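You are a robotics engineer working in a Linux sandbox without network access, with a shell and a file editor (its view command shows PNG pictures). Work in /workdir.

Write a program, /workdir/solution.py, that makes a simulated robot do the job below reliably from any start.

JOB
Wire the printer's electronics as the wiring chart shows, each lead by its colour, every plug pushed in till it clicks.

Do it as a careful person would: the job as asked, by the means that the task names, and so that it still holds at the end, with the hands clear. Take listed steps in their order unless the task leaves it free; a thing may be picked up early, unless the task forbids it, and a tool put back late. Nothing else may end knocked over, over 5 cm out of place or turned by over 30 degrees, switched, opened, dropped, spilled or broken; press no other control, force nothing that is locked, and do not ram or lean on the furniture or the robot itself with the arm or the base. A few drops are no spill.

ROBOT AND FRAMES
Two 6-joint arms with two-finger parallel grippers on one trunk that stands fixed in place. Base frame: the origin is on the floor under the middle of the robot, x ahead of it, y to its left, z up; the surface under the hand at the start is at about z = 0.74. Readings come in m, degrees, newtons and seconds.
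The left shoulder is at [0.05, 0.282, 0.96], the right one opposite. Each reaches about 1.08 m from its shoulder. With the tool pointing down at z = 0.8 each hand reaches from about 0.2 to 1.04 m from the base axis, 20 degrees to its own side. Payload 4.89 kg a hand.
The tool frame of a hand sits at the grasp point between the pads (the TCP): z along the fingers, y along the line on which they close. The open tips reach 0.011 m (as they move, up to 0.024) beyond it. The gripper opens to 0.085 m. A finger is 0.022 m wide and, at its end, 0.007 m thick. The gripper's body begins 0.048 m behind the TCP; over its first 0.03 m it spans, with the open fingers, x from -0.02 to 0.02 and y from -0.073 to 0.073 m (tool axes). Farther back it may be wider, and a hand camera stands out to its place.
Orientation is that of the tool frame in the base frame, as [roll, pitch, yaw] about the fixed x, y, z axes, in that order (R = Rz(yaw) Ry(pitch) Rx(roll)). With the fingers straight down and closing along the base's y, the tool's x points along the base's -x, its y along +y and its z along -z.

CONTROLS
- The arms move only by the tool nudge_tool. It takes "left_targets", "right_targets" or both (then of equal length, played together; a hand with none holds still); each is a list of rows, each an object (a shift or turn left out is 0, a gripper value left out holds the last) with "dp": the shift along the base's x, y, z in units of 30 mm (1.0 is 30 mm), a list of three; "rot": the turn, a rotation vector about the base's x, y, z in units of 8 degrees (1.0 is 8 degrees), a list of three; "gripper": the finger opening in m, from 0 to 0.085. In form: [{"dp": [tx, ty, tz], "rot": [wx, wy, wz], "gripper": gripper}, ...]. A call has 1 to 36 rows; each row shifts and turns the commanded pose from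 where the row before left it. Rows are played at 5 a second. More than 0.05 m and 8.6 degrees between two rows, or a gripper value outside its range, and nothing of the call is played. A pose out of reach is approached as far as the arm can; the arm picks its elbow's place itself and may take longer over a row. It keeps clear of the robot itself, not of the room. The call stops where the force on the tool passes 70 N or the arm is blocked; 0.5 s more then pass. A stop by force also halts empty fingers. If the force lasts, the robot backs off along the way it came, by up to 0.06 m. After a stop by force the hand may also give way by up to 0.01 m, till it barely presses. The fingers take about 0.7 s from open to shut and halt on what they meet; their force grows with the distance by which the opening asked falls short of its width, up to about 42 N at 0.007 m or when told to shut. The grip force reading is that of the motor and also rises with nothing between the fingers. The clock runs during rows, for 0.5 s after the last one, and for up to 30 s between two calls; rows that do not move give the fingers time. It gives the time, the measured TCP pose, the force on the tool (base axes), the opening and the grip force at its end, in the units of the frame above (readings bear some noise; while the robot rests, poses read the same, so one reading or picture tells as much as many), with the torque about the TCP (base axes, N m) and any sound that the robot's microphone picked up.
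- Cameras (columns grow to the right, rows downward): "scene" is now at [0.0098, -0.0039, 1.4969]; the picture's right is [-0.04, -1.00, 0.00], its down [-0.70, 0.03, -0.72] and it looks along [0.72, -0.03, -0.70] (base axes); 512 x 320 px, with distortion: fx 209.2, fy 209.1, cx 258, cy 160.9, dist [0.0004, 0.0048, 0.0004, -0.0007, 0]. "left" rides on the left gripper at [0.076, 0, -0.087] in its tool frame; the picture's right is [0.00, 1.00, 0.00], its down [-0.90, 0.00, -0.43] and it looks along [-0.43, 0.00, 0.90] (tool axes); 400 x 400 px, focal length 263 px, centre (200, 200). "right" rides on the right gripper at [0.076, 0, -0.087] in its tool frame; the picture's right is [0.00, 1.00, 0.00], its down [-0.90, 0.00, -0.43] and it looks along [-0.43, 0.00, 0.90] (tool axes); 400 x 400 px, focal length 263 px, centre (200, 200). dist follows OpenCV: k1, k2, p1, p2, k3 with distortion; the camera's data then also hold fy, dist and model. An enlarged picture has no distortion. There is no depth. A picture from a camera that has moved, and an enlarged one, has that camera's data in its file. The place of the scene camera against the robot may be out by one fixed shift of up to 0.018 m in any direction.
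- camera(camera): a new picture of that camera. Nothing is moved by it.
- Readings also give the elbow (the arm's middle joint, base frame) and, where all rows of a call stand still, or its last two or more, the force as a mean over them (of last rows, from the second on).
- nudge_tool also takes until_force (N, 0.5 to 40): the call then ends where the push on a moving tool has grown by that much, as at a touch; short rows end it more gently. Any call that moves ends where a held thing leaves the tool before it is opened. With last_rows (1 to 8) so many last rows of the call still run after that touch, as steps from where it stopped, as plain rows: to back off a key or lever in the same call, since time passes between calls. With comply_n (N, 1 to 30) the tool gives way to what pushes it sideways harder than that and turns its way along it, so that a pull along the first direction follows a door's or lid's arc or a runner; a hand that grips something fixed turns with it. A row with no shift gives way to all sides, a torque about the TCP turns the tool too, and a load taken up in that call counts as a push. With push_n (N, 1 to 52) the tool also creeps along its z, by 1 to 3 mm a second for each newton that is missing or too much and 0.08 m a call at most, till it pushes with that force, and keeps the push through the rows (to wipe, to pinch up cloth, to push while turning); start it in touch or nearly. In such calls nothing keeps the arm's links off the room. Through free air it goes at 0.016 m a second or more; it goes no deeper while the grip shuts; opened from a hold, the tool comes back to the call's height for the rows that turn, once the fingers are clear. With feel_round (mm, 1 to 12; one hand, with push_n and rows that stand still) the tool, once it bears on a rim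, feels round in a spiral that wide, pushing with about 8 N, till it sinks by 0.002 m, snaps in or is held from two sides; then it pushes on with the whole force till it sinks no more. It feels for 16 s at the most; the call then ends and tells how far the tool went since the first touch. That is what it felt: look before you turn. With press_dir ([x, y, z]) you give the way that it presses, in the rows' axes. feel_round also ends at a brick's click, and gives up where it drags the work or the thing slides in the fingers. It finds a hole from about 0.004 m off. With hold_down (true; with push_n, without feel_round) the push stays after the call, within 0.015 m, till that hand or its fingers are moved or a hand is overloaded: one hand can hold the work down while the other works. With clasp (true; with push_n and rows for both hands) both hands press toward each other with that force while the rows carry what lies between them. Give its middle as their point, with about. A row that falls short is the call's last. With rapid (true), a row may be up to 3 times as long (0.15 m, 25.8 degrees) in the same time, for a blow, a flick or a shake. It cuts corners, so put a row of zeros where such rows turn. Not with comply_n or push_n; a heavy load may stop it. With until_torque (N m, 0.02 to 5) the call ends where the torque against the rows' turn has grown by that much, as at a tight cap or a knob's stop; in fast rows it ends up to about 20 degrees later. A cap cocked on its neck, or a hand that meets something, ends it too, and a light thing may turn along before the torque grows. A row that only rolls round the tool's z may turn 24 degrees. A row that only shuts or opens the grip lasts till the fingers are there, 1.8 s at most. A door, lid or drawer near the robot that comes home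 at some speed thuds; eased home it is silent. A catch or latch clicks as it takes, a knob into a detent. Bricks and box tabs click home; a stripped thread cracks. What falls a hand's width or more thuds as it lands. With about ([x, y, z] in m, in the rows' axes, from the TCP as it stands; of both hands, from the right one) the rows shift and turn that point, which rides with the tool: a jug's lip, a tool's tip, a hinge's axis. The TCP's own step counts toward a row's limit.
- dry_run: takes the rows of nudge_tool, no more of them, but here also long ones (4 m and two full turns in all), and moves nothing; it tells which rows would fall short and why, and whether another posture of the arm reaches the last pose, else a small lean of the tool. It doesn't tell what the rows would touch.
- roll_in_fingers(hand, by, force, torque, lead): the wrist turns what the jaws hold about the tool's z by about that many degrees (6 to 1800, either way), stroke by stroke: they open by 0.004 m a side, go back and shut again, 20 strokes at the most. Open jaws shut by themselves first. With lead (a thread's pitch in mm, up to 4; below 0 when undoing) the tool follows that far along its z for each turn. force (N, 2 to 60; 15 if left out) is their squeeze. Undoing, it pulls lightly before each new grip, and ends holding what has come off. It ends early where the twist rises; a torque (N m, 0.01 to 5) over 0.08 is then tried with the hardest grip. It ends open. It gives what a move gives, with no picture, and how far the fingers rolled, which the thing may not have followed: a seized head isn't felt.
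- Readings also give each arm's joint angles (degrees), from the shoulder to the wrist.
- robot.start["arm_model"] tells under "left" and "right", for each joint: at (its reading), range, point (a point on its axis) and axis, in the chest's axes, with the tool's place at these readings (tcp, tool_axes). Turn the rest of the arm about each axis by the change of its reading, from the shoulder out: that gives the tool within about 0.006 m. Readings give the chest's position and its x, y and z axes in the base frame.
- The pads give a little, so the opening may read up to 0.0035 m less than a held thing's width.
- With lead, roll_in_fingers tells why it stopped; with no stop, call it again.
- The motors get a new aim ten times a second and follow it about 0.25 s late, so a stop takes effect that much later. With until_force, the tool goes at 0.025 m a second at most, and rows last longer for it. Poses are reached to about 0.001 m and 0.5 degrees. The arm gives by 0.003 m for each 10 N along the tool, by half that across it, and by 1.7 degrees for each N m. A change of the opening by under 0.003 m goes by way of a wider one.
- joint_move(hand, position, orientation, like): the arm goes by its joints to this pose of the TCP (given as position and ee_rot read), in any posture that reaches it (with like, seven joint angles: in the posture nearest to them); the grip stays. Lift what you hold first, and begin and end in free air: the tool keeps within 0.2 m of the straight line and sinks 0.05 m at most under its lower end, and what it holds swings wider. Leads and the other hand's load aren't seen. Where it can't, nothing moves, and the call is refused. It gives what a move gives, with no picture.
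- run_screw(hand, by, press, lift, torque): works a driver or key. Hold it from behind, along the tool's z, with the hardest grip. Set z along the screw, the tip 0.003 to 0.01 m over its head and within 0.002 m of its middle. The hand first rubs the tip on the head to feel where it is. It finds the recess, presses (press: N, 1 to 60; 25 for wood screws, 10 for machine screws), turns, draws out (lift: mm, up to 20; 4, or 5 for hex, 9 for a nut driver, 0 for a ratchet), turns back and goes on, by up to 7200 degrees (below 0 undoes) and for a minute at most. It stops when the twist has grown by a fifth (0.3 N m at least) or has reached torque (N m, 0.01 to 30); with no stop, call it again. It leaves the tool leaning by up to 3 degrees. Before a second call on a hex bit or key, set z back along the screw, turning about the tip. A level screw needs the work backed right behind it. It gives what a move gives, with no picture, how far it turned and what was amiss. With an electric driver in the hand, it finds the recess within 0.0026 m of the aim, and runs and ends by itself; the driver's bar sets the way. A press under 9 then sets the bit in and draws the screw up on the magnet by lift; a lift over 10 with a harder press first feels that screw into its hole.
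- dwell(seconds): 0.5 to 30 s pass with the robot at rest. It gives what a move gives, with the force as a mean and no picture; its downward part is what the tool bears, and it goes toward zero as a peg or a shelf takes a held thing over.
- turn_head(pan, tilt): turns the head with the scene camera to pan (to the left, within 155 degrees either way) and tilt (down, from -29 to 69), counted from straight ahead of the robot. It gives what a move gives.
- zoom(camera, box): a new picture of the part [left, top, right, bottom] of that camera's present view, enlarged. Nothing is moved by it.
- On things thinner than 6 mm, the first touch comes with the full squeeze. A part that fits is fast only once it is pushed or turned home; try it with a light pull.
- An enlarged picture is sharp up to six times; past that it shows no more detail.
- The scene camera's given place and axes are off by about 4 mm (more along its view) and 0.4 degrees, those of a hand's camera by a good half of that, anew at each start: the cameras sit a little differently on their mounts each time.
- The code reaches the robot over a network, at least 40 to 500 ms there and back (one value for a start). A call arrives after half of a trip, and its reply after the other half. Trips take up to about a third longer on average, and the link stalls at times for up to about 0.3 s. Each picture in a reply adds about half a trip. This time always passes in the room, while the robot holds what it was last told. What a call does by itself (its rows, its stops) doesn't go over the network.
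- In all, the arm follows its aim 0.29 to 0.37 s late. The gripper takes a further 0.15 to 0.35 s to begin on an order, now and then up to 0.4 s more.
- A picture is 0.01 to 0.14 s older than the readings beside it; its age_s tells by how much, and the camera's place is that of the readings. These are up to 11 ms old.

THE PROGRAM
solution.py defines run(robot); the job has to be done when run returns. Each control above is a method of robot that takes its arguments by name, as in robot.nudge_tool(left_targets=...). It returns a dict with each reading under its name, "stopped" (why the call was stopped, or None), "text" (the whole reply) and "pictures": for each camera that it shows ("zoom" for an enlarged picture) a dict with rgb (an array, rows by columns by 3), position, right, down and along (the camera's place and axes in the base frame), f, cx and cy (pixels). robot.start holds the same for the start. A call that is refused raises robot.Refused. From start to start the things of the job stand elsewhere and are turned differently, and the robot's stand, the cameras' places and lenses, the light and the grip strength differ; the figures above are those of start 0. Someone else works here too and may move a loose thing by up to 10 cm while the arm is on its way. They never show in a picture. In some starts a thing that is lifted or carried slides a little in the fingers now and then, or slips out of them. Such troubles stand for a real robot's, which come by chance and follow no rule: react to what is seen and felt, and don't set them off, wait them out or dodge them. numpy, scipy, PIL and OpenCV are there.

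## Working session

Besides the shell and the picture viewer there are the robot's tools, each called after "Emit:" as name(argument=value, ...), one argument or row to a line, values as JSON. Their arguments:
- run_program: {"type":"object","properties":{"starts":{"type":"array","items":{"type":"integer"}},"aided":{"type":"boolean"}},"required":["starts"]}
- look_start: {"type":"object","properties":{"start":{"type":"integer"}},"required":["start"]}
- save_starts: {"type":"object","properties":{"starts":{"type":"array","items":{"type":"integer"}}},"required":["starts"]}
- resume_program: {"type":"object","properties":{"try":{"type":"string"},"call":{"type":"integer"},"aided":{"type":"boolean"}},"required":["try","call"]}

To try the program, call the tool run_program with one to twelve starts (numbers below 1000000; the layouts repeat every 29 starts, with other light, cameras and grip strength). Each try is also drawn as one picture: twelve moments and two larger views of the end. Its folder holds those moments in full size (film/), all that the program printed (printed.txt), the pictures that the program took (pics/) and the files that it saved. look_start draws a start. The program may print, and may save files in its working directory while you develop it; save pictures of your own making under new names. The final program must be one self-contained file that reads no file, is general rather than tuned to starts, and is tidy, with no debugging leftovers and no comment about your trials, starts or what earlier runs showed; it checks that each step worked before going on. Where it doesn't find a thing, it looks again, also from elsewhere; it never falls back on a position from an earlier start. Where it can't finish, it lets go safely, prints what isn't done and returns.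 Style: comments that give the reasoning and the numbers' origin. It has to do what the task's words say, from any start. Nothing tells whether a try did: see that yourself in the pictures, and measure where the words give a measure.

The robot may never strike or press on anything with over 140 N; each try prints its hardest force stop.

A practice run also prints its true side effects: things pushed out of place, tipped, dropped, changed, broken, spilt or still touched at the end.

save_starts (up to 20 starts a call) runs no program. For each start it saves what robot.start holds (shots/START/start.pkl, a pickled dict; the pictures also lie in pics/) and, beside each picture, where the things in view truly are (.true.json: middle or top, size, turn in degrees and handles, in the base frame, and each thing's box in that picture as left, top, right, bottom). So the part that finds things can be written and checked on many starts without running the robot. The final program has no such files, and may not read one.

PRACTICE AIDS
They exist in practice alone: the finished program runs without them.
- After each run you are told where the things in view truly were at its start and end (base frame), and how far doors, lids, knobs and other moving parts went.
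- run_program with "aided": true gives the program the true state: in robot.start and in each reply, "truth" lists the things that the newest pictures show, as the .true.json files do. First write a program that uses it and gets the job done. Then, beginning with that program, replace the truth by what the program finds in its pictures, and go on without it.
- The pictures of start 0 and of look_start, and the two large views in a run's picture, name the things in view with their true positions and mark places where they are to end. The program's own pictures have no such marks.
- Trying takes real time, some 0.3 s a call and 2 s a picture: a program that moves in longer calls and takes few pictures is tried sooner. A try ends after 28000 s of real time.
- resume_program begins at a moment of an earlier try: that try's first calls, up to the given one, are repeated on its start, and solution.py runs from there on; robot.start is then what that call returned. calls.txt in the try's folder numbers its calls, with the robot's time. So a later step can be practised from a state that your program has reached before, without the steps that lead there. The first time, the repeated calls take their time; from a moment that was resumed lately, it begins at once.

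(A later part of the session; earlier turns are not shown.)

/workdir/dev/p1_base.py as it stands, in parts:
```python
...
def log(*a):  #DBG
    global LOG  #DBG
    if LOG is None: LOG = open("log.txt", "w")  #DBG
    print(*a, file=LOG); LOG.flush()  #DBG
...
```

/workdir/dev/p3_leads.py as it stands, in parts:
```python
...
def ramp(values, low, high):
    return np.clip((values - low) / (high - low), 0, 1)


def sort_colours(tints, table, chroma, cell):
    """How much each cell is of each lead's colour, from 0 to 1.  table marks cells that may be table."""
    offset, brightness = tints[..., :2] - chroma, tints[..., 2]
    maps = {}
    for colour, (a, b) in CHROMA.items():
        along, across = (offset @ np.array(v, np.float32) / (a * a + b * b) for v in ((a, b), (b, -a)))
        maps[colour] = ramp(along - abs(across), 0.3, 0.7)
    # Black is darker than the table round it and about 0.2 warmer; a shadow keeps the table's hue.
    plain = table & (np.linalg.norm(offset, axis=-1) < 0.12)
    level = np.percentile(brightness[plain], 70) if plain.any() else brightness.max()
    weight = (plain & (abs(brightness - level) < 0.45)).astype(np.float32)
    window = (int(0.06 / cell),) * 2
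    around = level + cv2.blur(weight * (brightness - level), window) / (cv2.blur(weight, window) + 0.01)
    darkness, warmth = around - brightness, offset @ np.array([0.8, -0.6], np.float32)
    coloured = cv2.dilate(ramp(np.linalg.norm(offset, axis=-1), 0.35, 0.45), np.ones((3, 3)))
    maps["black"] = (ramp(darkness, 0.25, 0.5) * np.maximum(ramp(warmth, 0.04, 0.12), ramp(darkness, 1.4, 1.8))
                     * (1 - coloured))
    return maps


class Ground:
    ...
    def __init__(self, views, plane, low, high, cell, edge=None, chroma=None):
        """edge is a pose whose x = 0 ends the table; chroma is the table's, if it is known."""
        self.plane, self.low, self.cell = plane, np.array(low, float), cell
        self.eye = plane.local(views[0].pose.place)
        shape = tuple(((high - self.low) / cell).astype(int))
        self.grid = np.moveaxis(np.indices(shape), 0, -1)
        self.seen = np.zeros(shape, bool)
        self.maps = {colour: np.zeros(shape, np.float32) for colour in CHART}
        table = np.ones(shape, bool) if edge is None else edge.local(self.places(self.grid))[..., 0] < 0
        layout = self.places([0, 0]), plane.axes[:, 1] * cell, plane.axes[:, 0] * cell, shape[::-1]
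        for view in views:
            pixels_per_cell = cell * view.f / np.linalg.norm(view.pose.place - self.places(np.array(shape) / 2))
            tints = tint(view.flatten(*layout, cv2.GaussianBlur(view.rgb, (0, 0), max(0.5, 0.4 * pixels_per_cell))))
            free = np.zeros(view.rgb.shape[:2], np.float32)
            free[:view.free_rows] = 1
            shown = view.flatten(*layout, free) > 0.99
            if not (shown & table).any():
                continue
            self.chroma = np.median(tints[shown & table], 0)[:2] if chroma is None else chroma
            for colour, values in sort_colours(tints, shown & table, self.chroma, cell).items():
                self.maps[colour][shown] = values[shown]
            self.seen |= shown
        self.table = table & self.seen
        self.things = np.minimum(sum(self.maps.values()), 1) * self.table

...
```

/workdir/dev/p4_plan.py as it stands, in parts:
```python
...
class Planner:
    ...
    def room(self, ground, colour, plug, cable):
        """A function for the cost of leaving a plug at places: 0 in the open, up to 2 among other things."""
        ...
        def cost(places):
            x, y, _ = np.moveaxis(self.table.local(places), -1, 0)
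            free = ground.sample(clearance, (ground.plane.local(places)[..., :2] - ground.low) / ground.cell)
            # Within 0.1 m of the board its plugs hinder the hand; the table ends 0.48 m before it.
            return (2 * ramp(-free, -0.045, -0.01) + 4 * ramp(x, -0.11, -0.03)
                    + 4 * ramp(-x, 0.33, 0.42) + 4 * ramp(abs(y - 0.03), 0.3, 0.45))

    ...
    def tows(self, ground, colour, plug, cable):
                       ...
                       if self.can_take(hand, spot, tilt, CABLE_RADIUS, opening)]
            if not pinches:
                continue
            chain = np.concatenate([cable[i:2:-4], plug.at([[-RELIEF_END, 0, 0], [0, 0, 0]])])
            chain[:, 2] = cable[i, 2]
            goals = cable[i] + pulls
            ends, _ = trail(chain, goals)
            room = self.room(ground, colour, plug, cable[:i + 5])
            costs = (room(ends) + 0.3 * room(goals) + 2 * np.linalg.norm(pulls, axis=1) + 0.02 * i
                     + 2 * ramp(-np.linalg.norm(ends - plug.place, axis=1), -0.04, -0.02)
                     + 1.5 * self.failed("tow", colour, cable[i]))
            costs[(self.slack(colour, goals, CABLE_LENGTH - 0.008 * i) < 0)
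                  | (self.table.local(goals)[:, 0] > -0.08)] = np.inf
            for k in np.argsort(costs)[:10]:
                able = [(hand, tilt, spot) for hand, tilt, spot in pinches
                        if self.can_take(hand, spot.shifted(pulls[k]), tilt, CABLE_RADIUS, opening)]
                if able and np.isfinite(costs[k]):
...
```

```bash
        self.bot.move(hand, self.lift(hand, held), there.shifted(UP * (CARRY_HEIGHT - PLUG_RADIUS)), step=0.03)
        self.lower(hand, there.shifted(-0.001 * UP), 3)
        self.bot.grip(hand, PLUG_WIDTH[colour] + PLUG_PLAY)

    def push_home(self, hand, colour, name, held):
        """Pushes a plug that stands before its socket in.  Returns whether it clicked and is seated."""
        bot, mouth = self.bot, socket_pose(self.board, name)
        inward = mouth.axes[:, 0]

        def gap():
            return -mouth.local((bot.pose(hand) * held).at([BODY_END, 0, 0]))[0]

        before = mouth * Pose([-BODY_END - TIP_LENGTH[colour] - 0.003, 0, 0]) * held.inverse()
        bot.move(hand, before, step=0.01)
        bot.settle(hand, before, mouth.axes.T[1:])
        bot.sounds.clear()
        log("  before", np.round(mouth.local((bot.pose(hand) * held).place) * 1000, 1))  #DBG
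        # A plug slides in against 8 to 10 N, so 18 N means that it is home or has missed the mouth.
        bot.play(hand, [{"dp": list(inward * 0.002 / 0.03)}] * int((gap() + 0.007) / 0.002), until_force=18)
        log("  pushed", round(gap() * 1000, 1), np.round(mouth.local((bot.pose(hand) * held).place) * 1000, 1), bot.sounds)  #DBG
        if not any("snap" in sound for sound in bot.sounds):
            bot.play(hand, [REST] * 2, push_n=20, feel_round=4, press_dir=list(inward))
            log("  felt", round(gap() * 1000, 1), np.round(mouth.local((bot.pose(hand) * held).place) * 1000, 1), bot.sounds)  #DBG
        return any("snap" in sound for sound in bot.sounds) and gap() < 0.004

    def insert(self, step):
        bot, hand, colour, name = self.bot, step.hand, step.colour, step.goal
        held = self.take_plug(step)
        if held is None:
            return False
        # On the table only the plug's place along its axis is open; later it can only have sunk or tipped.
        first = self.inspect(hand, colour, held, [1, 0, 0])
        if first:
            held = held * Pose([first[0], 0, 0])
        far, near, close, _ = self.approach(colour, name)
        for _ in range(2):
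            bot.move(hand, self.lift(hand, held), far * held.inverse(), step=0.03)
            if not self.holds(hand, colour):
                break
            slid = self.inspect(hand, colour, held, [0, 0, 1])
            now_held = held
            if first and slid and (abs(slid[0]) > 0.0004 or abs(slid[1] - first[1]) > 2):
                now_held = held * Pose(slid[0] * UP, frame(0, slid[1] - first[1]))
                log("  SLID", slid)  #DBG
            bot.move(hand, near * now_held.inverse(), close * now_held.inverse(), step=0.02)
            if not self.holds(hand, colour):
                break
            if self.push_home(hand, colour, name, now_held):
                self.plugged.add(name)
                bot.grip(hand, PLUG_WIDTH[colour] + PLUG_PLAY)
                return True
            bot.move(hand, bot.pose(hand).shifted(-0.025 * self.board.axes[:, 0]), step=0.004)
        if self.holds(hand, colour):
            self.lay_down(hand, colour, held, far.shifted(UP * (PLUG_RADIUS - CARRY_HEIGHT)))
        else:
            bot.grip(hand, PLUG_WIDTH[colour] + PLUG_PLAY)
        return False

    def shift(self, step):
        held = self.take_plug(step)
        if held is not None:
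            self.lay_down(step.hand, step.colour, held, step.goal)
        return held is not None

    def tow(self, step):
        bot, hand = self.bot, step.hand
        opening = 2 * CABLE_RADIUS + CABLE_PLAY
        ground = self.look(step, step.spot, CABLE_RADIUS, opening)
        spot = ground and ground.cable_at(step.colour, step.spot)
        log("  cable", spot and step.spot.inverse() * spot)  #DBG
        if spot is None or not self.can_take(hand, spot, step.tilt, CABLE_RADIUS, opening - 0.004):
            return False
        # The cable is so thin that the fingers have to stand on the table.
        if self.lower(hand, grasp_pose(spot, step.tilt, CABLE_RADIUS).shifted(-0.002 * UP), 2) > 0.005:
            return False
        pinched = bot.grip(hand, 0) > 0.0005
        if pinched:
            now = bot.pose(hand)
            there = now.shifted(step.goal.place - step.spot.place)
            bot.move(hand, now.shifted(0.025 * UP), there.shifted(0.025 * UP), there.shifted(0.002 * UP), step=0.015)
            bot.picture(hand, bot.pose(hand).at(box_corners([-0.1, -0.1, -0.024], [0.1, 0.1, -0.024])), "towed")  #DBG
        bot.grip(hand, opening)
        return pinched

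    def work(self):
        for _ in range(24):
            if len(self.plugged) == len(SOCKET_Y):
                return
            began = time.process_time()  #DBG
            step = self.next_step(self.survey())
            keep("s%04d" % self.bot.count, dict(board=(self.board.place, self.board.axes), plugged=set(self.plugged), failures=list(self.failures)))  #DBG
            if step is None:
                log("NO STEP")  #DBG
                return
            log("STEP #%d" % self.bot.count, step.kind, step.colour, step.hand, step.tilt, "cost %.2f" % step.cost, "plug", self.table.inverse() * step.plug, "goal", step.goal if isinstance(step.goal, str) else self.table.inverse() * step.goal, "spot", step.spot and self.table.inverse() * step.spot, "end", step.spot and self.table.local(step.end), "cpu %.1f" % (time.process_time() - began))  #DBG
            done = getattr(self, step.kind)(step)
            log("DONE" if done else "FAILED", step.kind, step.colour)  #DBG
            if not done:
                self.failures.append(("tow", step.colour, step.spot.place) if step.kind == "tow"
                                     else ("take", step.colour, step.plug.place))
            self.bot.park(step.hand)


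def run(robot):
    bot = Robot(robot)
    for hand in HANDS:
        bot.park(hand)
    board = measure_board(bot)
    if board is None:
        print("Not done: the board with the sockets was not found, and no lead is plugged in.")
        return
    wiring = Wiring(bot, board)
    wiring.work()
    wiring.survey()  #DBG
    missing = [f"{colour} lead to {name}" for colour in CHART for name in wiring.open_sockets(colour)]
    print("Not done: " + ", ".join(missing) + "." if missing else "All ten plugs have clicked in.")
E
sed -i '1i from dataclasses import dataclass\n' p1_base.py
cat > build.sh <<'E'
#!/bin/bash
cd /workdir/dev; cat p[0-9]_*.py $1 > ../solution.py; python3 -c "import ast;ast.parse(open('../solution.py').read())"
E
chmod +x build.sh; ./build.sh
cat > /tmp/a.py <<'E'
exec(open('/workdir/dev/ld.py').read())
log=print
ims=[]
class B:
    wall=0.79
    reaches=Robot.reaches
for k,b in ((0,(0.8745,0.0798)),(5,(0.8745,0.0798)),(7,(0.7743,-0.0701))):
    views=[loadv(f) for f in sorted(glob.glob('/workdir/runs/010_start%d/v*survey.pkl'%k))]
    P=Planner(B(),Pose([*b,0.784])); P.bot.wall=b[1]+0.72
    t0=time.time()
    g=Ground(views,P.table.shifted(CABLE_RADIUS*UP),[-0.47,-0.6],[0.03,0.62],0.001,P.table)
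    s=P.next_step(g); print(s,time.time()-t0)
    im=paint(g); H,W=im.shape[:2]
    px=lambda p:tuple(int(v) for v in (np.array([W-1,H-1])-g.cells(p)[::-1]))
    for c in CHART:
        ps=g.plugs(c,2)
        for p in ps:
            for q in P.cable_of(g,c,p): cv2.circle(im,px(q),2,(255,0,255),-1)
        t0=time.time(); s2=P.step_for(g,c,ps); print('   ',s2.kind,s2.hand,s2.tilt,s2.goal,round(s2.cost,2),round(time.time()-t0,1))
    if s.spot: cv2.arrowedLine(im,px(s.spot.place),px(s.goal.place),(0,255,255),2); cv2.arrowedLine(im,px(s.plug.place),px(s.end),(255,128,0),2)
    ims.append(im)
sheet(ims,'/tmp/s.png',1)
E
python3 /tmp/a.py
```

```text
Step(kind='tow', cost=np.float64(0.78), colour='blue', plug=[0.8468 0.0666 0.7460 | -72.3 -0.0 0.0], hand='left', tilt=0, goal=[0.6106 0.3687 0.7420 | -72.3 -0.0 0.0], spot=[0.8227 0.1566 0.7420 | -72.3 -0.0 0.0]) 4.712148666381836
  plugs red [[-0.1147 -0.0744 0.0060 | 52.2 -0.0 0.0], [-0.0824 -0.0982 0.0060 | 52.3 -0.0 0.0]] trouble [0. 0.] direct 0.19389636680899552
    insert left 20 X 0.19 0.0
  plugs green [[-0.2178 -0.0528 0.0060 | -78.2 -0.0 0.0], [-0.1784 -0.0460 0.0060 | -78.5 -0.0 0.0]] trouble [0. 0.] direct 0.27335460782543775
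    insert left 20 Y 0.27 0.0
  plugs blue [[-0.0660 -0.0249 0.0060 | -72.4 -0.0 0.0], [-0.0277 -0.0132 0.0060 | -72.3 -0.0 0.0]] trouble [0. 0.] direct 0.29005415775588805
    insert left 20 Z 0.29 0.0
  plugs yellow [[-0.1411 0.1186 0.0060 | -113.0 -0.0 0.0], [-0.1768 0.1366 0.0060 | -113.6 -0.0 0.0]] trouble [0. 0.] direct 0.35374567141103086
    insert left 20 EXT 0.35 0.0
  plugs black [[-0.2634 -0.2016 0.0060 | 119.2 -0.0 0.0], [-0.2279 -0.1841 0.0060 | 118.3 -0.0 0.0]] trouble [0. 0.] direct 0.5840641333855998
    insert left 20 HEAT 0.58 0.0
Step(kind='tow', cost=np.float64(0.78), colour='blue', plug=[0.8623 0.1965 0.7460 | -63.8 -0.0 0.0], hand='left', tilt=0, goal=[0.5639 0.1309 0.7420 | -63.8 -0.0 0.0], spot=[0.8237 0.2809 0.7420 | -63.8 -0.0 0.0]) 5.053284645080566
  plugs red [[-0.0223 -0.1334 0.0060 | 56.9 -0.0 0.0], [-0.0569 -0.1130 0.0060 | 56.0 -0.0 0.0]] trouble [0. 0.] direct 0.3115583830537518
    insert right 20 X 0.31 0.0
  plugs green [[-0.1071 -0.0341 0.0060 | -83.7 -0.0 0.0], [-0.1468 -0.0378 0.0060 | -82.2 -0.0 0.0]] trouble [0. 0.] direct 0.21757182480287945
    insert left 20 Y 0.22 0.0
  plugs blue [[-0.0465 0.0983 0.0060 | -60.6 -0.0 0.0], [-0.0122 0.1167 0.0060 | -63.8 -0.0 0.0]] trouble [0. 0.] direct 0.37417149648922354
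    insert left 20 Z 0.37 0.0
  plugs yellow [[-0.2032 0.2251 0.0060 | -71.6 -0.0 0.0], [-0.1641 0.2352 0.0060 | -71.9 -0.0 0.0]] trouble [0. 0.] direct 0.42644085688866074
    insert left 20 EXT 0.43 0.0
  plugs black [[-0.2539 -0.1484 0.0060 | 60.2 -0.0 0.0], [-0.2900 -0.1303 0.0060 | 60.0 -0.0 0.0]] trouble [0. 0.] direct 0.42953261679135624
    insert left 20 HEAT 0.43 0.0
Step(kind='tow', cost=np.float64(1.9586137142898825), colour='blue', plug=[0.7521 -0.0088 0.7460 | -93.0 -0.0 0.0], hand='left', tilt=0, goal=[0.4559 0.2679 0.7420 | 2.0 -0.0 0.0], spot=[0.7457 0.1903 0.7420 | 2.0 -0.0 0.0]) 3.9394240379333496
  plugs red [[-0.0435 -0.0429 0.0060 | 91.4 -0.0 0.0], [-0.0836 -0.0456 0.0060 | 91.4 -0.0 0.0]] trouble [0. 0.] direct 0.32590592370800586
    insert right 20 X 0.33 0.0
  plugs green [[-0.1930 -0.0071 0.0060 | -59.5 -0.0 0.0], [-0.1578 0.0121 0.0060 | -60.7 -0.0 0.0]] trouble [0. 0.] direct 0.21946775115769956
    insert left 20 Y 0.22 0.0
  plugs blue [[-0.0222 0.0613 0.0060 | -93.0 -0.0 0.0], [-0.0621 0.0645 0.0060 | -92.6 -0.0 0.0]] trouble [0. 0.] direct 0.3964392555881698
    insert right 20 Z 0.4 0.0
  plugs yellow [[-0.1548 0.2211 0.0060 | -91.3 -0.0 0.0], [-0.1947 0.2234 0.0060 | -90.7 -0.0 0.0]] trouble [0. 0.] direct 0.4297507745162384
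    insert left 20 EXT 0.43 0.0
  plugs black [[-0.1579 -0.2018 0.0060 | 129.1 -0.0 0.0], [-0.1898 -0.2270 0.0060 | 129.5 -0.0 0.0]] trouble [0. 0.] direct 0.49802566967032136
    insert right 20 HEAT 0.5 0.0
```

View /tmp/s.png

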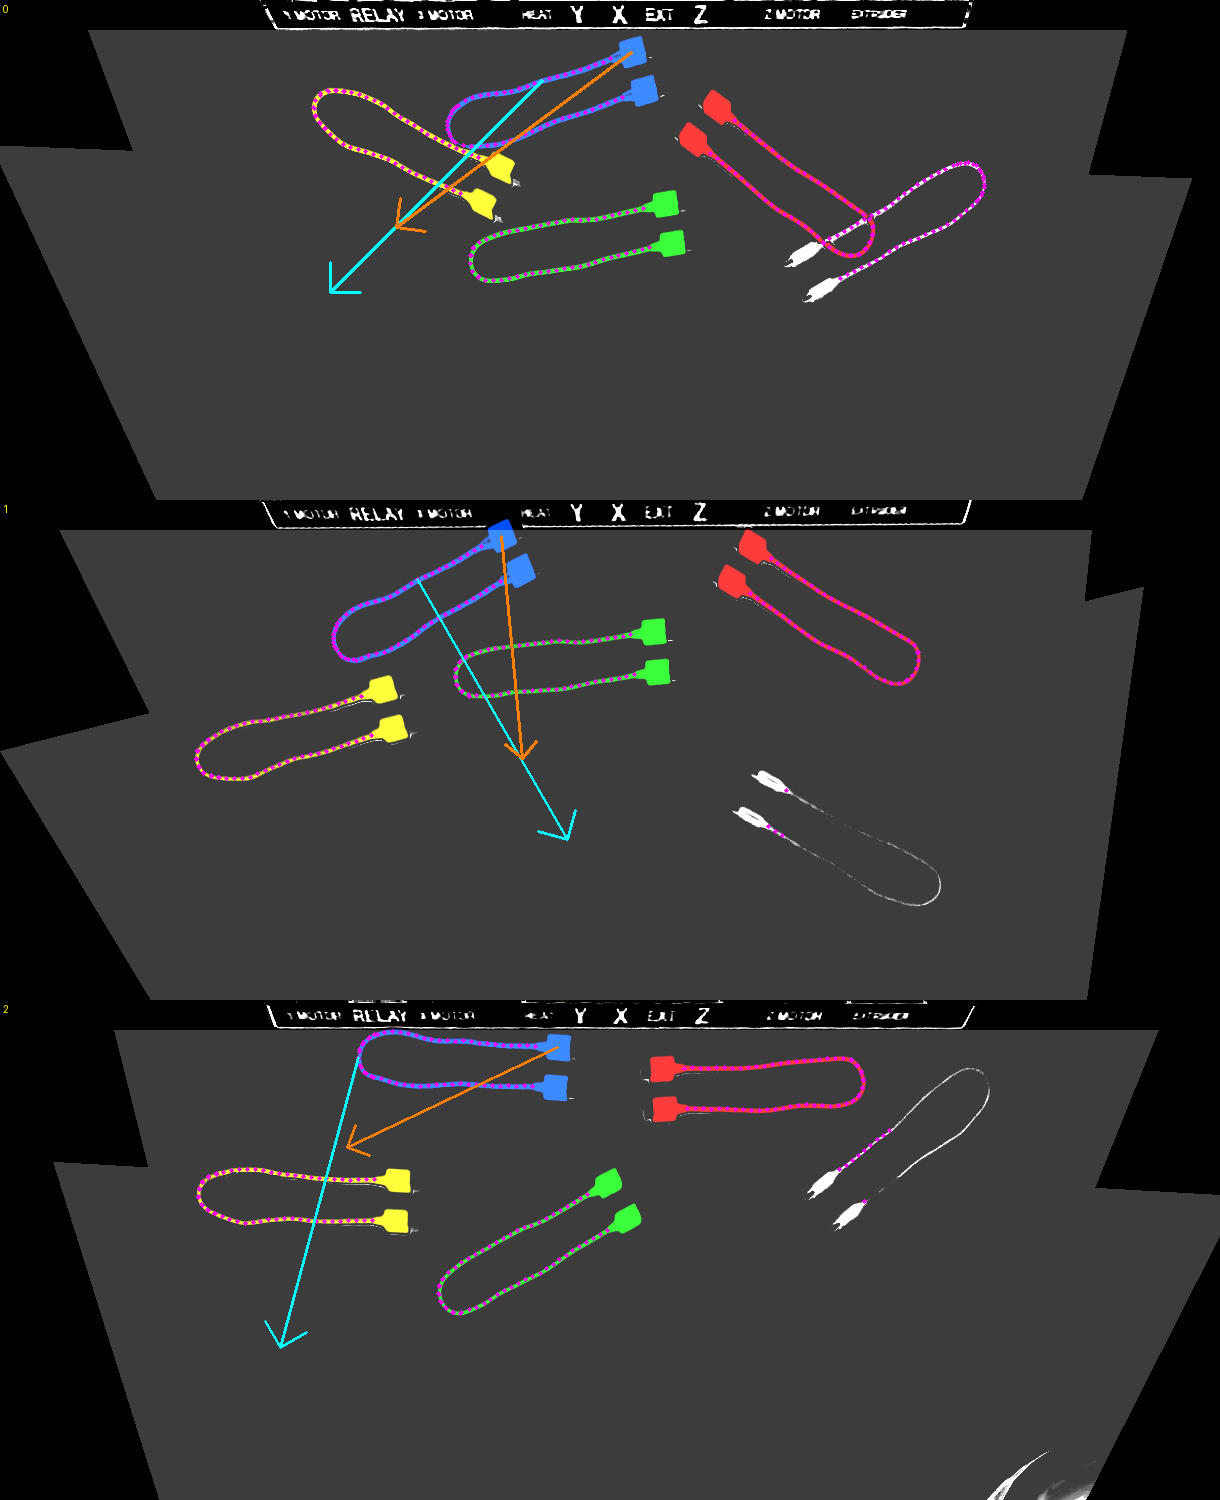

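```bash
cd /workdir/dev; python3 - <<'E'
s=open('p3_leads.py').read()
s=s.replace("def sort_colours(tints, table, chroma, cell):","def sort_colours(tints, table, chroma, cell, close):")
s=s.replace("""    maps["black"] = (ramp(darkness, 0.25, 0.5) * np.maximum(ramp(warmth, 0.04, 0.12), ramp(darkness, 1.4, 1.8))
                     * (1 - coloured))
""","""    # From afar a thin cable's hue is blurred away, but so are the deep shadows along the leads.
    deep = ramp(darkness, 1.4, 1.8) if close else ramp(darkness, 0.5, 0.8)
    maps["black"] = np.maximum(ramp(darkness, 0.25, 0.5) * ramp(warmth, 0.04, 0.12), deep) * (1 - coloured)
""")
s=s.replace("""            for colour, values in sort_colours(tints, shown & table, self.chroma, cell).items():
""","""            close = cell / pixels_per_cell < 0.0006
            for colour, values in sort_colours(tints, shown & table, self.chroma, cell, close).items():
""")
open('p3_leads.py','w').write(s)
s=open('p4_plan.py').read()
s=s.replace("room(ends) + 0.3 * room(goals) + 2 * np.linalg.norm(pulls, axis=1) + 0.02 * i","room(ends) + 0.3 * room(goals) + 6 * np.linalg.norm(pulls, axis=1) + 0.02 * i")
s=s.replace("4 * ramp(x, -0.11, -0.03)","4 * ramp(x, -0.095, -0.04)")
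open('p4_plan.py','w').write(s)
E
./build.sh
```

```text
(no output)
```

Emit:
run_program(
  starts=[0,5,7],
  aided=true,
)

```text
start 0: the program ran to its end; ended at 524 s after 268 calls; force stops 0; side effects: none; picture: runs/012_start0/film.png
truly, at the start (base frame, m): red lead middle [0.708, -0.095, 0.743]; red plug middle [0.76, 0.007, 0.746], turned -37.0 degrees; red plug middle [0.792, -0.016, 0.746], turned -37.0 degrees; green lead middle [0.658, 0.145, 0.743]; green plug middle [0.657, 0.03, 0.746], turned -171.0 degrees; green plug middle [0.696, 0.037, 0.746], turned -171.0 degrees; blue lead middle [0.796, 0.171, 0.743]; blue plug middle [0.809, 0.057, 0.746], turned -164.0 degrees; blue plug middle [0.847, 0.068, 0.746], turned -164.0 degrees; yellow lead middle [0.766, 0.307, 0.743]; yellow plug middle [0.697, 0.214, 0.746], turned 153.0 degrees; yellow plug middle [0.732, 0.196, 0.746], turned 154.0 degrees; black lead middle [0.685, -0.206, 0.744]; black plug middle [0.61, -0.117, 0.746], turned 30.0 degrees; black plug middle [0.645, -0.099, 0.746], turned 28.0 degrees
truly, at the end (base frame, m): red lead middle [0.818, 0.176, 0.762]; red plug middle [0.862, 0.25, 0.784], turned 90.0 degrees; red plug middle [0.862, 0.08, 0.783], turned -90.0 degrees; green lead middle [0.804, 0.257, 0.768]; green plug middle [0.862, 0.12, 0.784], turned -90.0 degrees; green plug middle [0.862, 0.38, 0.784], turned -90.0 degrees; blue lead middle [0.761, -0.076, 0.767]; blue plug middle [0.862, 0.0, 0.784], turned 90.0 degrees; blue plug middle [0.862, -0.09, 0.785], turned 90.0 degrees; yellow lead middle [0.778, -0.066, 0.771]; yellow plug middle [0.863, 0.04, 0.783], turned -90.0 degrees; yellow plug middle [0.863, -0.175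, 0.784], turned -90.0 degrees; black lead middle [0.773, 0.244, 0.761]; black plug middle [0.862, 0.315, 0.783], turned -91.0 degrees; black plug middle [0.863, 0.16, 0.783], turned -90.0 degrees
All ten plugs have clicked in.

start 5: the program ran to its end; ended at 620 s after 262 calls; force stops 0; side effects: none; picture: runs/012_start5/film.png
truly, at the start (base frame, m): red lead middle [0.773, -0.139, 0.743]; red plug middle [0.815, -0.032, 0.746], turned -31.0 degrees; red plug middle [0.849, -0.052, 0.746], turned -31.0 degrees; green lead middle [0.737, 0.158, 0.743]; green plug middle [0.727, 0.044, 0.746], turned -175.0 degrees; green plug middle [0.767, 0.047, 0.746], turned -175.0 degrees; blue lead middle [0.794, 0.288, 0.743]; blue plug middle [0.827, 0.178, 0.746], turned -153.0 degrees; blue plug middle [0.863, 0.196, 0.746], turned -154.0 degrees; yellow lead middle [0.665, 0.419, 0.743]; yellow plug middle [0.673, 0.303, 0.746], turned -166.0 degrees; yellow plug middle [0.712, 0.313, 0.746], turned -166.0 degrees; black lead middle [0.547, -0.158, 0.743]; black plug middle [0.583, -0.048, 0.746], turned -28.0 degrees; black plug middle [0.619, -0.067, 0.746], turned -28.0 degrees
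truly, at the end (base frame, m): red lead middle [0.77, 0.147, 0.763]; red plug middle [0.862, 0.08, 0.784], turned -90.0 degrees; red plug middle [0.861, 0.247, 0.784], turned -80.0 degrees; green lead middle [0.754, 0.109, 0.766]; green plug middle [0.764, 0.189, 0.753], turned -3.0 degrees; green plug middle [0.862, 0.12, 0.784], turned -90.0 degrees; blue lead middle [0.775, -0.071, 0.771]; blue plug middle [0.862, -0.09, 0.784], turned 90.0 degrees; blue plug middle [0.86, 0.0, 0.785], turned 90.0 degrees; yellow lead middle [0.801, -0.067, 0.763]; yellow plug middle [0.863, -0.175, 0.784], turned -90.0 degrees; yellow plug middle [0.863, 0.04, 0.784], turned -90.0 degrees; black lead middle [0.756, 0.235, 0.762]; black plug middle [0.862, 0.315, 0.783], turned -91.0 degrees; black plug middle [0.863, 0.16, 0.784], turned -90.0 degrees
All ten plugs have clicked in.

start 7: the program ran to its end; ended at 801 s after 337 calls; force stops 0; side effects: none; picture: runs/012_start7/film.png
truly, at the start (base frame, m): red lead middle [0.718, -0.226, 0.743]; red plug middle [0.691, -0.114, 0.746], turned 3.0 degrees; red plug middle [0.731, -0.112, 0.746], turned 3.0 degrees; green lead middle [0.546, 0.034, 0.743]; green plug middle [0.582, -0.075, 0.746], turned -152.0 degrees; green plug middle [0.617, -0.056, 0.746], turned -152.0 degrees; blue lead middle [0.742, 0.106, 0.743]; blue plug middle [0.713, -0.005, 0.746], turned 175.0 degrees; blue plug middle [0.753, -0.008, 0.746], turned 175.0 degrees; yellow lead middle [0.607, 0.264, 0.743]; yellow plug middle [0.581, 0.151, 0.746], turned 177.0 degrees; yellow plug middle [0.62, 0.149, 0.746], turned 177.0 degrees; black lead middle [0.672, -0.368, 0.743]; black plug middle [0.585, -0.293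, 0.746], turned 39.0 degrees; black plug middle [0.616, -0.268, 0.746], turned 39.0 degrees
truly, at the end (base frame, m): red lead middle [0.661, 0.006, 0.756]; red plug middle [0.637, 0.038, 0.751], turned -47.0 degrees; red plug middle [0.762, -0.07, 0.784], turned -90.0 degrees; green lead middle [0.692, 0.114, 0.771]; green plug middle [0.762, 0.23, 0.784], turned -90.0 degrees; green plug middle [0.762, -0.03, 0.784], turned -90.0 degrees; blue lead middle [0.726, -0.247, 0.76]; blue plug middle [0.762, -0.24, 0.784], turned -90.0 degrees; blue plug middle [0.762, -0.15, 0.784], turned -90.0 degrees; yellow lead middle [0.66, -0.167, 0.751]; yellow plug middle [0.694, -0.307, 0.748], turned 34.0 degrees; yellow plug middle [0.761, -0.108, 0.785], turned -97.0 degrees; black lead middle [0.675, 0.104, 0.762]; black plug middle [0.762, 0.165, 0.783], turned -90.0 degrees; black plug middle [0.761, 0.01, 0.783], turned -90.0 degrees
Not done: red lead to X MOTOR.
```

```bash
cd /workdir/runs; cat > /workdir/dev/show.sh <<'E'
#!/bin/bash
# summary of a run's log
grep -vE '^   #[0-9]+ (picture|t=)' $1/log.txt | cut -c1-${2:-230}
E
chmod +x /workdir/dev/show.sh; /workdir/dev/show.sh 012_start0 | head -120; grep -m3 "picture" 012_start0/log.txt | cut -c1-600
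```

```text
spot_board (0.6392037272453308, [0.8800 0.0880 0.7840 | 0.0 -0.0 0.0])
fit_board [0.8826 0.0859 0.7840 | 0.2 -0.0 0.0] {'scene': 8, 'left': 0, 'right': 0} rms 0.13515312917194588 max 0.32929586464666044 {'scene': array([ 0.  , -0.95, -0.92,  0.04,  0.05, -0.05]), 'left': array([-0., -0., -0., -0.,  0
fit_board [0.8746 0.0797 0.7840 | -0.1 -0.0 0.0] {'scene': 8, 'left': 11, 'right': 15} rms 0.5873814706679628 max 1.6527125373386526 {'scene': array([ 3.58,  2.73, -6.4 , -0.07,  0.19,  0.15]), 'left': array([-1.6 , -0.84, -0.62, 
fit_board [0.8746 0.0797 0.7840 | -0.1 -0.0 0.0] {'scene': 8, 'left': 12, 'right': 14} rms 0.5870159383580279 max 2.0683453277799835 {'scene': array([ 3.69,  2.69, -6.47, -0.07,  0.18,  0.14]), 'left': array([-2.09, -0.2 , -0.51, 
STEP #25 tow blue left 0 cost 1.79 plug [-0.0276 -0.0116 0.0060 | -71.9 -0.0 0.0] goal [-0.2721 0.0040 0.0020 | -84.4 -0.0 0.0] spot [-0.0645 0.1244 0.0020 | -84.4 -0.0 0.0] end [-0.144   0.0616  0.002 ] cpu 4.2
  cable [-0.0001 0.0002 0.0000 | -0.0 -0.0 0.0]
DONE tow blue
  plugs red [[-0.1140 -0.0719 0.0060 | 51.3 -0.0 0.0], [-0.0822 -0.0958 0.0060 | 51.9 -0.0 0.0]] trouble [0. 0.] direct 0.19137653342383626
STEP #36 insert red left 20 cost 0.19 plug [-0.0822 -0.0958 0.0060 | 51.9 -0.0 0.0] goal X spot None end None cpu 4.5
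  seen [0.0002 -0.0002 0.0000 | 1.6 -0.0 0.0] [('red', 0.96, 1.0), ('red', 0.97, 1.0), ('red', 0.59, 0.73), ('red', 0.71, 0.68)] 0.0020168282 TRUE [(array([ 0.7,  0.4, -0. ]), 0, 90, [0.016, 0.012, 0.042], [0.74, 0.752])]
  inspect red [-0.1   0.43] area 52.2 TRUE [(array([ 0.1,  0.1, -0. ]), 0, 90, [0.016, 0.012, 0.042], [0.74, 0.752])]
  inspect red [ 0.07 -0.06] area 68.2 TRUE [(array([-0.2, -0.1, -0. ]), 0, 90, [0.016, 0.012, 0.042], [0.799, 0.811])]
  before [-23.9  -0.3  -0.1]
  pushed -0.5 [-11.5  -0.2   0.3] ['snap']
DONE insert red
  plugs red [[-0.0762 -0.0721 0.0060 | 1.8 -0.0 0.0]] trouble [0.] direct 0.26970571932737264
STEP #55 insert red left 20 cost 0.27 plug [-0.0762 -0.0721 0.0060 | 1.8 -0.0 0.0] goal X MOTOR spot None end None cpu 4.3
  seen [0.0001 -0.0000 0.0000 | 2.1 -0.0 0.0] [('red', 0.82, 1.0), ('red', 0.61, 0.83)] 0.0 TRUE [(array([-3.4,  0.5,  2. ]), -107, 90, [0.016, 0.012, 0.042], [0.74, 0.756])]
FAILED insert red
  plugs red [[-0.0760 -0.0726 0.0060 | 1.6 -0.0 0.0]] trouble [1.2] direct 1.4699865338660287
STEP #64 insert red left 20 cost 1.47 plug [-0.0760 -0.0726 0.0060 | 1.6 -0.0 0.0] goal X MOTOR spot None end None cpu 3.5
  seen [0.0003 0.0003 0.0000 | 2.6 -0.0 0.0] [('red', 0.82, 1.0), ('red', 0.63, 0.86)] 0.0 TRUE [(array([-3.6,  0.8,  2. ]), -99, 91, [0.016, 0.012, 0.042], [0.74, 0.756])]
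FAILED insert red
  plugs red [[-0.0762 -0.0730 0.0060 | 1.6 -0.0 0.0]] trouble [2.4] direct 2.670431755648418
STEP #73 tow red left 0 cost 1.72 plug [-0.0762 -0.0730 0.0060 | 1.6 -0.0 0.0] goal [-0.1464 -0.1545 0.0020 | 1.6 -0.0 0.0] spot [-0.1259 -0.0772 0.0020 | 1.6 -0.0 0.0] end [-0.126  -0.1092  0.002 ] cpu 5.6
  cable [0.0000 -0.0003 0.0000 | 2.5 -0.0 0.0]
DONE tow red
  plugs red [[-0.2673 0.0203 0.0060 | -142.5 -0.0 0.0]] trouble [2.2] direct 2.683793876528491
STEP #84 tow red left 0 cost 1.99 plug [-0.2673 0.0203 0.0060 | -142.5 -0.0 0.0] goal [-0.2713 -0.1282 0.0020 | 32.5 -0.0 0.0] spot [-0.2225 0.0554 0.0020 | 32.5 -0.0 0.0] end [-0.2602 -0.0724  0.002 ] cpu 5.3
  cable [-0.0002 -0.0004 0.0000 | -2.8 -0.0 0.0]
DONE tow red
  plugs red [[-0.2912 -0.2054 0.0060 | -105.7 -0.0 0.0]] trouble [0.] direct 0.5589115339793754
STEP #95 insert red left 20 cost 0.56 plug [-0.2912 -0.2054 0.0060 | -105.7 -0.0 0.0] goal X MOTOR spot None end None cpu 4.1
  seen [0.0011 -0.0012 0.0000 | -0.4 -0.0 0.0] [('red', 0.97, 1.0), ('red', 0.7, 0.69)] 8.947602 TRUE [(array([ 0.1,  0.1, -0. ]), -180, 90, [0.016, 0.012, 0.042], [0.74, 0.752])]
  inspect red [-2.    9.68] area 81.3 TRUE [(array([ 0.1,  0. , -0. ]), 179, 90, [0.016, 0.012, 0.042], [0.74, 0.752])]
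  inspect red [-0.06  8.36] area 81.1 TRUE [(array([ 2. ,  0.4, -0.2]), 179, 90, [0.016, 0.012, 0.042], [0.8, 0.812])]
  before [-22.7  -0.1   0.1]
  pushed 1.8 [-13.8  -0.    0. ] ['snap']
DONE insert red
  plugs blue [[-0.1332 -0.0418 0.0060 | -29.2 -0.0 0.0], [-0.1599 -0.0033 0.0060 | 19.6 -0.0 0.0]] trouble [0. 3.] direct 0.16873982459243658
STEP #111 insert blue left 20 cost 0.17 plug [-0.1332 -0.0418 0.0060 | -29.2 -0.0 0.0] goal Z spot None end None cpu 3.0
  seen [0.0007 -0.0012 0.0000 | -0.3 -0.0 0.0] [('blue', 0.91, 1.0), ('blue', 0.96, 1.0), ('blue', 0.6, 0.68), ('blue', 0.75, 0.79)] 0.0 TRUE [(array([ 0. ,  0.9, -0. ]), -179, 90, [0.016, 0.012, 0.042], [0.74, 0.752])]
  inspect blue [-1.87 10.17] area 176.9 TRUE [(array([-0.3, -0.2, -0. ]), 180, 90, [0.016, 0.012, 0.042], [0.74, 0.752])]
  inspect blue [ -9.59 -26.96] area 141.3 TRUE [(array([-0.4, -0.2,  0.4]), 180, 90, [0.016, 0.012, 0.042], [0.798, 0.81])]
  before [-23.1  -0.3   0.1]
  pushed -0.7 [-11.3  -0.1  -0.3] ['snap']
DONE insert blue
  plugs blue [[-0.1296 0.0129 0.0060 | 107.1 -0.0 0.0]] trouble [0.] direct 0.3328693978163724
STEP #126 insert blue right 20 cost 0.33 plug [-0.1296 0.0129 0.0060 | 107.1 -0.0 0.0] goal Z MOTOR spot None end None cpu 3.0
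  seen [0.0013 0.0020 0.0000 | -7.0 -0.0 0.0] [('blue', 0.96, 1.0), ('blue', 0.71, 0.79)] 0.0 TRUE [(array([ 0.4, -0.2,  1. ]), -180, 84, [0.016, 0.012, 0.042], [0.739, 0.755])]
  inspect blue [-0.06  2.83] area 114.3 TRUE [(array([-0.5, -0.4,  1. ]), -180, 85, [0.016, 0.012, 0.042], [0.739, 0.755])]
  inspect blue [ -8.12 -20.91] area 134.6 TRUE [(array([0.2, 0.3, 1. ]), -179, 84, [0.016, 0.012, 0.042], [0.796, 0.813])]
  before [-23.3  -0.1   0.1]
  pushed -0.8 [-11.2   0.4   0. ] ['snap']
DONE insert blue
  plugs yellow [[-0.1793 0.1356 0.0060 | -108.4 -0.0 0.0], [-0.1767 0.1068 0.0060 | -127.9 -0.0 0.0]] trouble [0. 3.] direct 0.39557680951400165
STEP #143 insert yellow left 20 cost 0.40 plug [-0.1793 0.1356 0.0060 | -108.4 -0.0 0.0] goal EXT spot None end None cpu 2.1
  seen [0.0062 -0.0011 0.0000 | 0.4 -0.0 0.0] [('yellow', 0.74, 1.0), ('yellow', 0.79, 1.0), ('yellow', 0.75, 0.92), ('yellow', 0.33, 0.59)] 16.248337 TRUE [(array([-2.4, -0.2, -0. ]), -4, 90, [0.016, 0.012, 0.045], [0.74, 0.752])
  inspect yellow [-1.71 22.51] area 45.4 TRUE [(array([ 1.4,  0.3, -0. ]), 0, 90, [0.016, 0.012, 0.045], [0.74, 0.753])]
  inspect yellow [ 0.09 15.05] area 56.0 TRUE [(array([ 2.6,  0.1, -0.7]), -1, 94, [0.016, 0.012, 0.045], [0.797, 0.812])]
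  SLID (np.float64(8.702191401046384e-05), np.float64(15.052641477896346))
  before [-26.3   0.4  -0.5]
  pushed 12.4 [-24.4  -0.6  -1.3] []
  felt 2.6 [-14.5  -0.2  -0.4] ['snap']
DONE insert yellow
  plugs yellow [[-0.0786 0.0757 0.0060 | 32.7 -0.0 0.0]] trouble [0.1] direct 0.49181809831182655
STEP #162 insert yellow right 20 cost 0.49 plug [-0.0786 0.0757 0.0060 | 32.7 -0.0 0.0] goal EXTRUDER spot None end None cpu 2.6
  seen [-0.0010 0.0008 0.0000 | 2.6 -0.0 0.0] [('yellow', 0.94, 1.0), ('yellow', 0.64, 0.56)] 27.300241 TRUE [(array([ 0.6, -0.3, -0. ]), 1, 90, [0.016, 0.012, 0.045], [0.74, 0.752])]
FAILED insert yellow
  plugs yellow [[-0.0786 0.0757 0.0060 | 32.8 -0.0 0.0]] trouble [1.3] direct 1.6211003687201078
STEP #167 insert yellow right 20 cost 1.62 plug [-0.0786 0.0757 0.0060 | 32.8 -0.0 0.0] goal EXTRUDER spot None end None cpu 3.1
  seen [-0.0010 0.0008 0.0000 | 2.5 -0.0 0.0] [('yellow', 0.94, 1.0)] 33.516712 TRUE [(array([ 0.5, -0.4, -0. ]), 1, 90, [0.016, 0.012, 0.045], [0.74, 0.752])]
  inspect yellow [1.74 0.96] area 50.4 TRUE [(array([1.9, 0.2, 1. ]), 2, 89, [0.016, 0.012, 0.045], [0.74, 0.753])]
FAILED insert yellow
  plugs yellow [[-0.0577 0.0651 0.0060 | 33.7 -0.0 0.0]] trouble [3.] direct 3.3473126155729283
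STEP #178 tow yellow left 0 cost 1.80 plug [-0.0577 0.0651 0.0060 | 33.7 -0.0 0.0] goal [-0.1536 0.1310 0.0020 | 31.2 -0.0 0.0] spot [-0.0984 0.0359 0.0020 | 31.2 -0.0 0.0] end [-0.1237  0.0909  0.002 ] cpu 4.3
  cable [-0.0001 0.0020 0.0000 | 3.4 -0.0 0.0]
DONE tow yellow
  plugs yellow [[-0.1287 0.1689 0.0060 | 68.0 -0.0 0.0]] trouble [0.] direct 0.5581401535675067
STEP #189 insert yellow right 20 cost 0.56 plug [-0.1287 0.1689 0.0060 | 68.0 -0.0 0.0] goal EXTRUDER spot None end None cpu 2.4
  seen [-0.0009 0.0015 0.0000 | 3.2 -0.0 0.0] [('yellow', 0.97, 1.0), ('yellow', 0.7, 0.7)] 0.017916668 TRUE [(array([ 0. , -0.4, -0. ]), 0, 90, [0.016, 0.012, 0.045], [0.74, 0.752])]
  inspect yellow [0.01 0.91] area 36.9 TRUE [(array([ 0.7, -0.4, -0. ]), 0, 90, [0.016, 0.012, 0.045], [0.74, 0.752])]
  inspect yellow [-1.18  7.38] area 31.1 TRUE [(array([ 0.5, -0.1, -0.5]), 0, 95, [0.016, 0.012, 0.045], [0.797, 0.813])]
  SLID (np.float64(-0.0011781051696089682), np.float64(7.381938113406125))
  before [-26.   -0.1   0. ]
  pushed -0.2 [-11.8   0.1   0.5] ['snap']
DONE insert yellow
  plugs green [[-0.1782 -0.1172 0.0060 | -40.9 -0.0 0.0], [-0.1496 -0.1039 0.0060 | -56.4 -0.0 0.0]] trouble [0. 3.] direct 0.3499027999060582
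STEP #205 insert green left 20 cost 0.35 plug [-0.1782 -0.1172 0.0060 | -40.9 -0.0 0.0] goal Y spot None end None cpu 1.8
  seen [0.0003 -0.0014 0.0000 | -1.6 -0.0 0.0] [('green', 0.95, 1.0), ('green', 0.97, 1.0), ('green', 0.62, 0.72), ('green', 0.67, 0.6)] 0.0 TRUE [(array([-0.3,  0.7, -0. ]), 0, 90, [0.016, 0.012, 0.042], [0.74, 0.752])]
  inspect green [-0.17  4.35] area 79.4 TRUE [(array([-0.3, -0.1, -0. ]), 0, 90, [0.016, 0.012, 0.042], [0.74, 0.752])]
  inspect green [ 0.04 -0.36] area 214.5 TRUE [(array([ 0.4, -0.4,  0.4]), 0, 90, [0.016, 0.012, 0.042], [0.798, 0.81])]
  before [-22.7   0.5  -0.4]
  pushed 0.0 [-12.    0.    0.2] ['snap']
DONE insert green
  plugs green [[-0.1639 -0.0735 0.0060 | -101.4 -0.0 0.0]] trouble [0.] direct 0.4957179370945794
STEP #221 insert green left 20 cost 0.50 plug [-0.1639 -0.0735 0.0060 | -101.4 -0.0 0.0] goal Y MOTOR spot None end None cpu 1.5
  seen [0.0019 -0.0015 0.0000 | -2.7 -0.0 0.0] [('green', 0.91, 0.95), ('green', 0.81, 0.86)] 0.0 TRUE [(array([-0.1, -0. , -0. ]), 0, 90, [0.016, 0.012, 0.042], [0.74, 0.752])]
  inspect green [ -7.95 -20.11] area 156.7 TRUE [(array([-0.1, -0.1, -0. ]), 0, 90, [0.016, 0.012, 0.042], [0.74, 0.752])]
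  inspect green [-0.11 -0.43] area 140.6 TRUE [(array([-0.3, -0.5,  0.2]), -1, 90, [0.016, 0.012, 0.042], [0.798, 0.81])]
  before [-23.2  -0.1  -0.6]
  pushed 0.0 [-12.    0.2   0.4] ['snap']
DONE insert green
  plugs black [[-0.2628 -0.1974 0.0060 | 119.5 -0.0 0.0], [-0.2292 -0.1787 0.0060 | 123.8 -0.0 0.0]] trouble [0. 0.] direct 0.5778347315357997
STEP #236 insert black left 20 cost 0.58 plug [-0.2292 -0.1787 0.0060 | 123.8 -0.0 0.0] goal HEAT spot None end None cpu 0.9
  seen [0.0022 -0.0002 0.0000 | 0.7 -0.0 0.0] [('black', 0.97, 1.0), ('black', 0.94, 0.99), ('black', 0.78, 0.83)] 0.0 TRUE [(array([-0.8,  0.8, -0. ]), 0, 90, [0.012, 0.012, 0.044], [0.74, 0.752])]
  inspect black [-2.78 14.88] area 35.8 TRUE [(array([-0.5,  0. , -0. ]), -1, 90, [0.012, 0.012, 0.044], [0.74, 0.752])]
  inspect black [-0.12  4.12] area 102.1 TRUE [(array([ 1.8,  0.3, -1. ]), -1, 91, [0.012, 0.012, 0.044], [0.794, 0.807])]
  before [-23.8  -0.1  -0.4]
  pushed 2.0 [-14.   -0.    0.4] ['snap']
DONE insert black
  plugs black [[-0.3240 -0.1294 0.0060 | -141.3 -0.0 0.0]] trouble [0.] direct 0.610655099787886
STEP #253 insert black left 20 cost 0.61 plug [-0.3240 -0.1294 0.0060 | -141.3 -0.0 0.0] goal RELAY spot None end None cpu 0.8
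  seen [0.0026 -0.0001 0.0000 | -0.4 -0.0 0.0] [('black', 0.96, 0.98)] 0.0 TRUE [(array([-0.7, -0. , -0. ]), 0, 90, [0.012, 0.012, 0.044], [0.739, 0.753])]
  inspect black [-2.35 15.79] area 45.4 TRUE [(array([-0.7, -0.4, -0. ]), 0, 90, [0.012, 0.012, 0.044], [0.738, 0.754])]
  inspect black [-0.18  7.05] area 82.2 TRUE [(array([ 1.6, -0.5, -0.2]), 0, 90, [0.012, 0.012, 0.044], [0.795, 0.81])]
  SLID (np.float64(-0.00018217337431016936), np.float64(7.051388597508651))
  before [-24.8  -0.3   0.1]
  pushed 1.8 [-13.8  -0.2  -1.2] ['snap']
DONE insert black
   #3 picture scene board [72, 58, 389, 256] ['stopped', 'text', '1.62 times; it has an f, cx and cy of its own', 'truth', 'pictures']
   #4 picture scene cal [204, 116, 289, 170] ['stopped', 'text', '5.93 times; it has an f, cx and cy of its own', 'truth', 'pictures']
   #5 picture scene cal [155, 118, 240, 171] 
```

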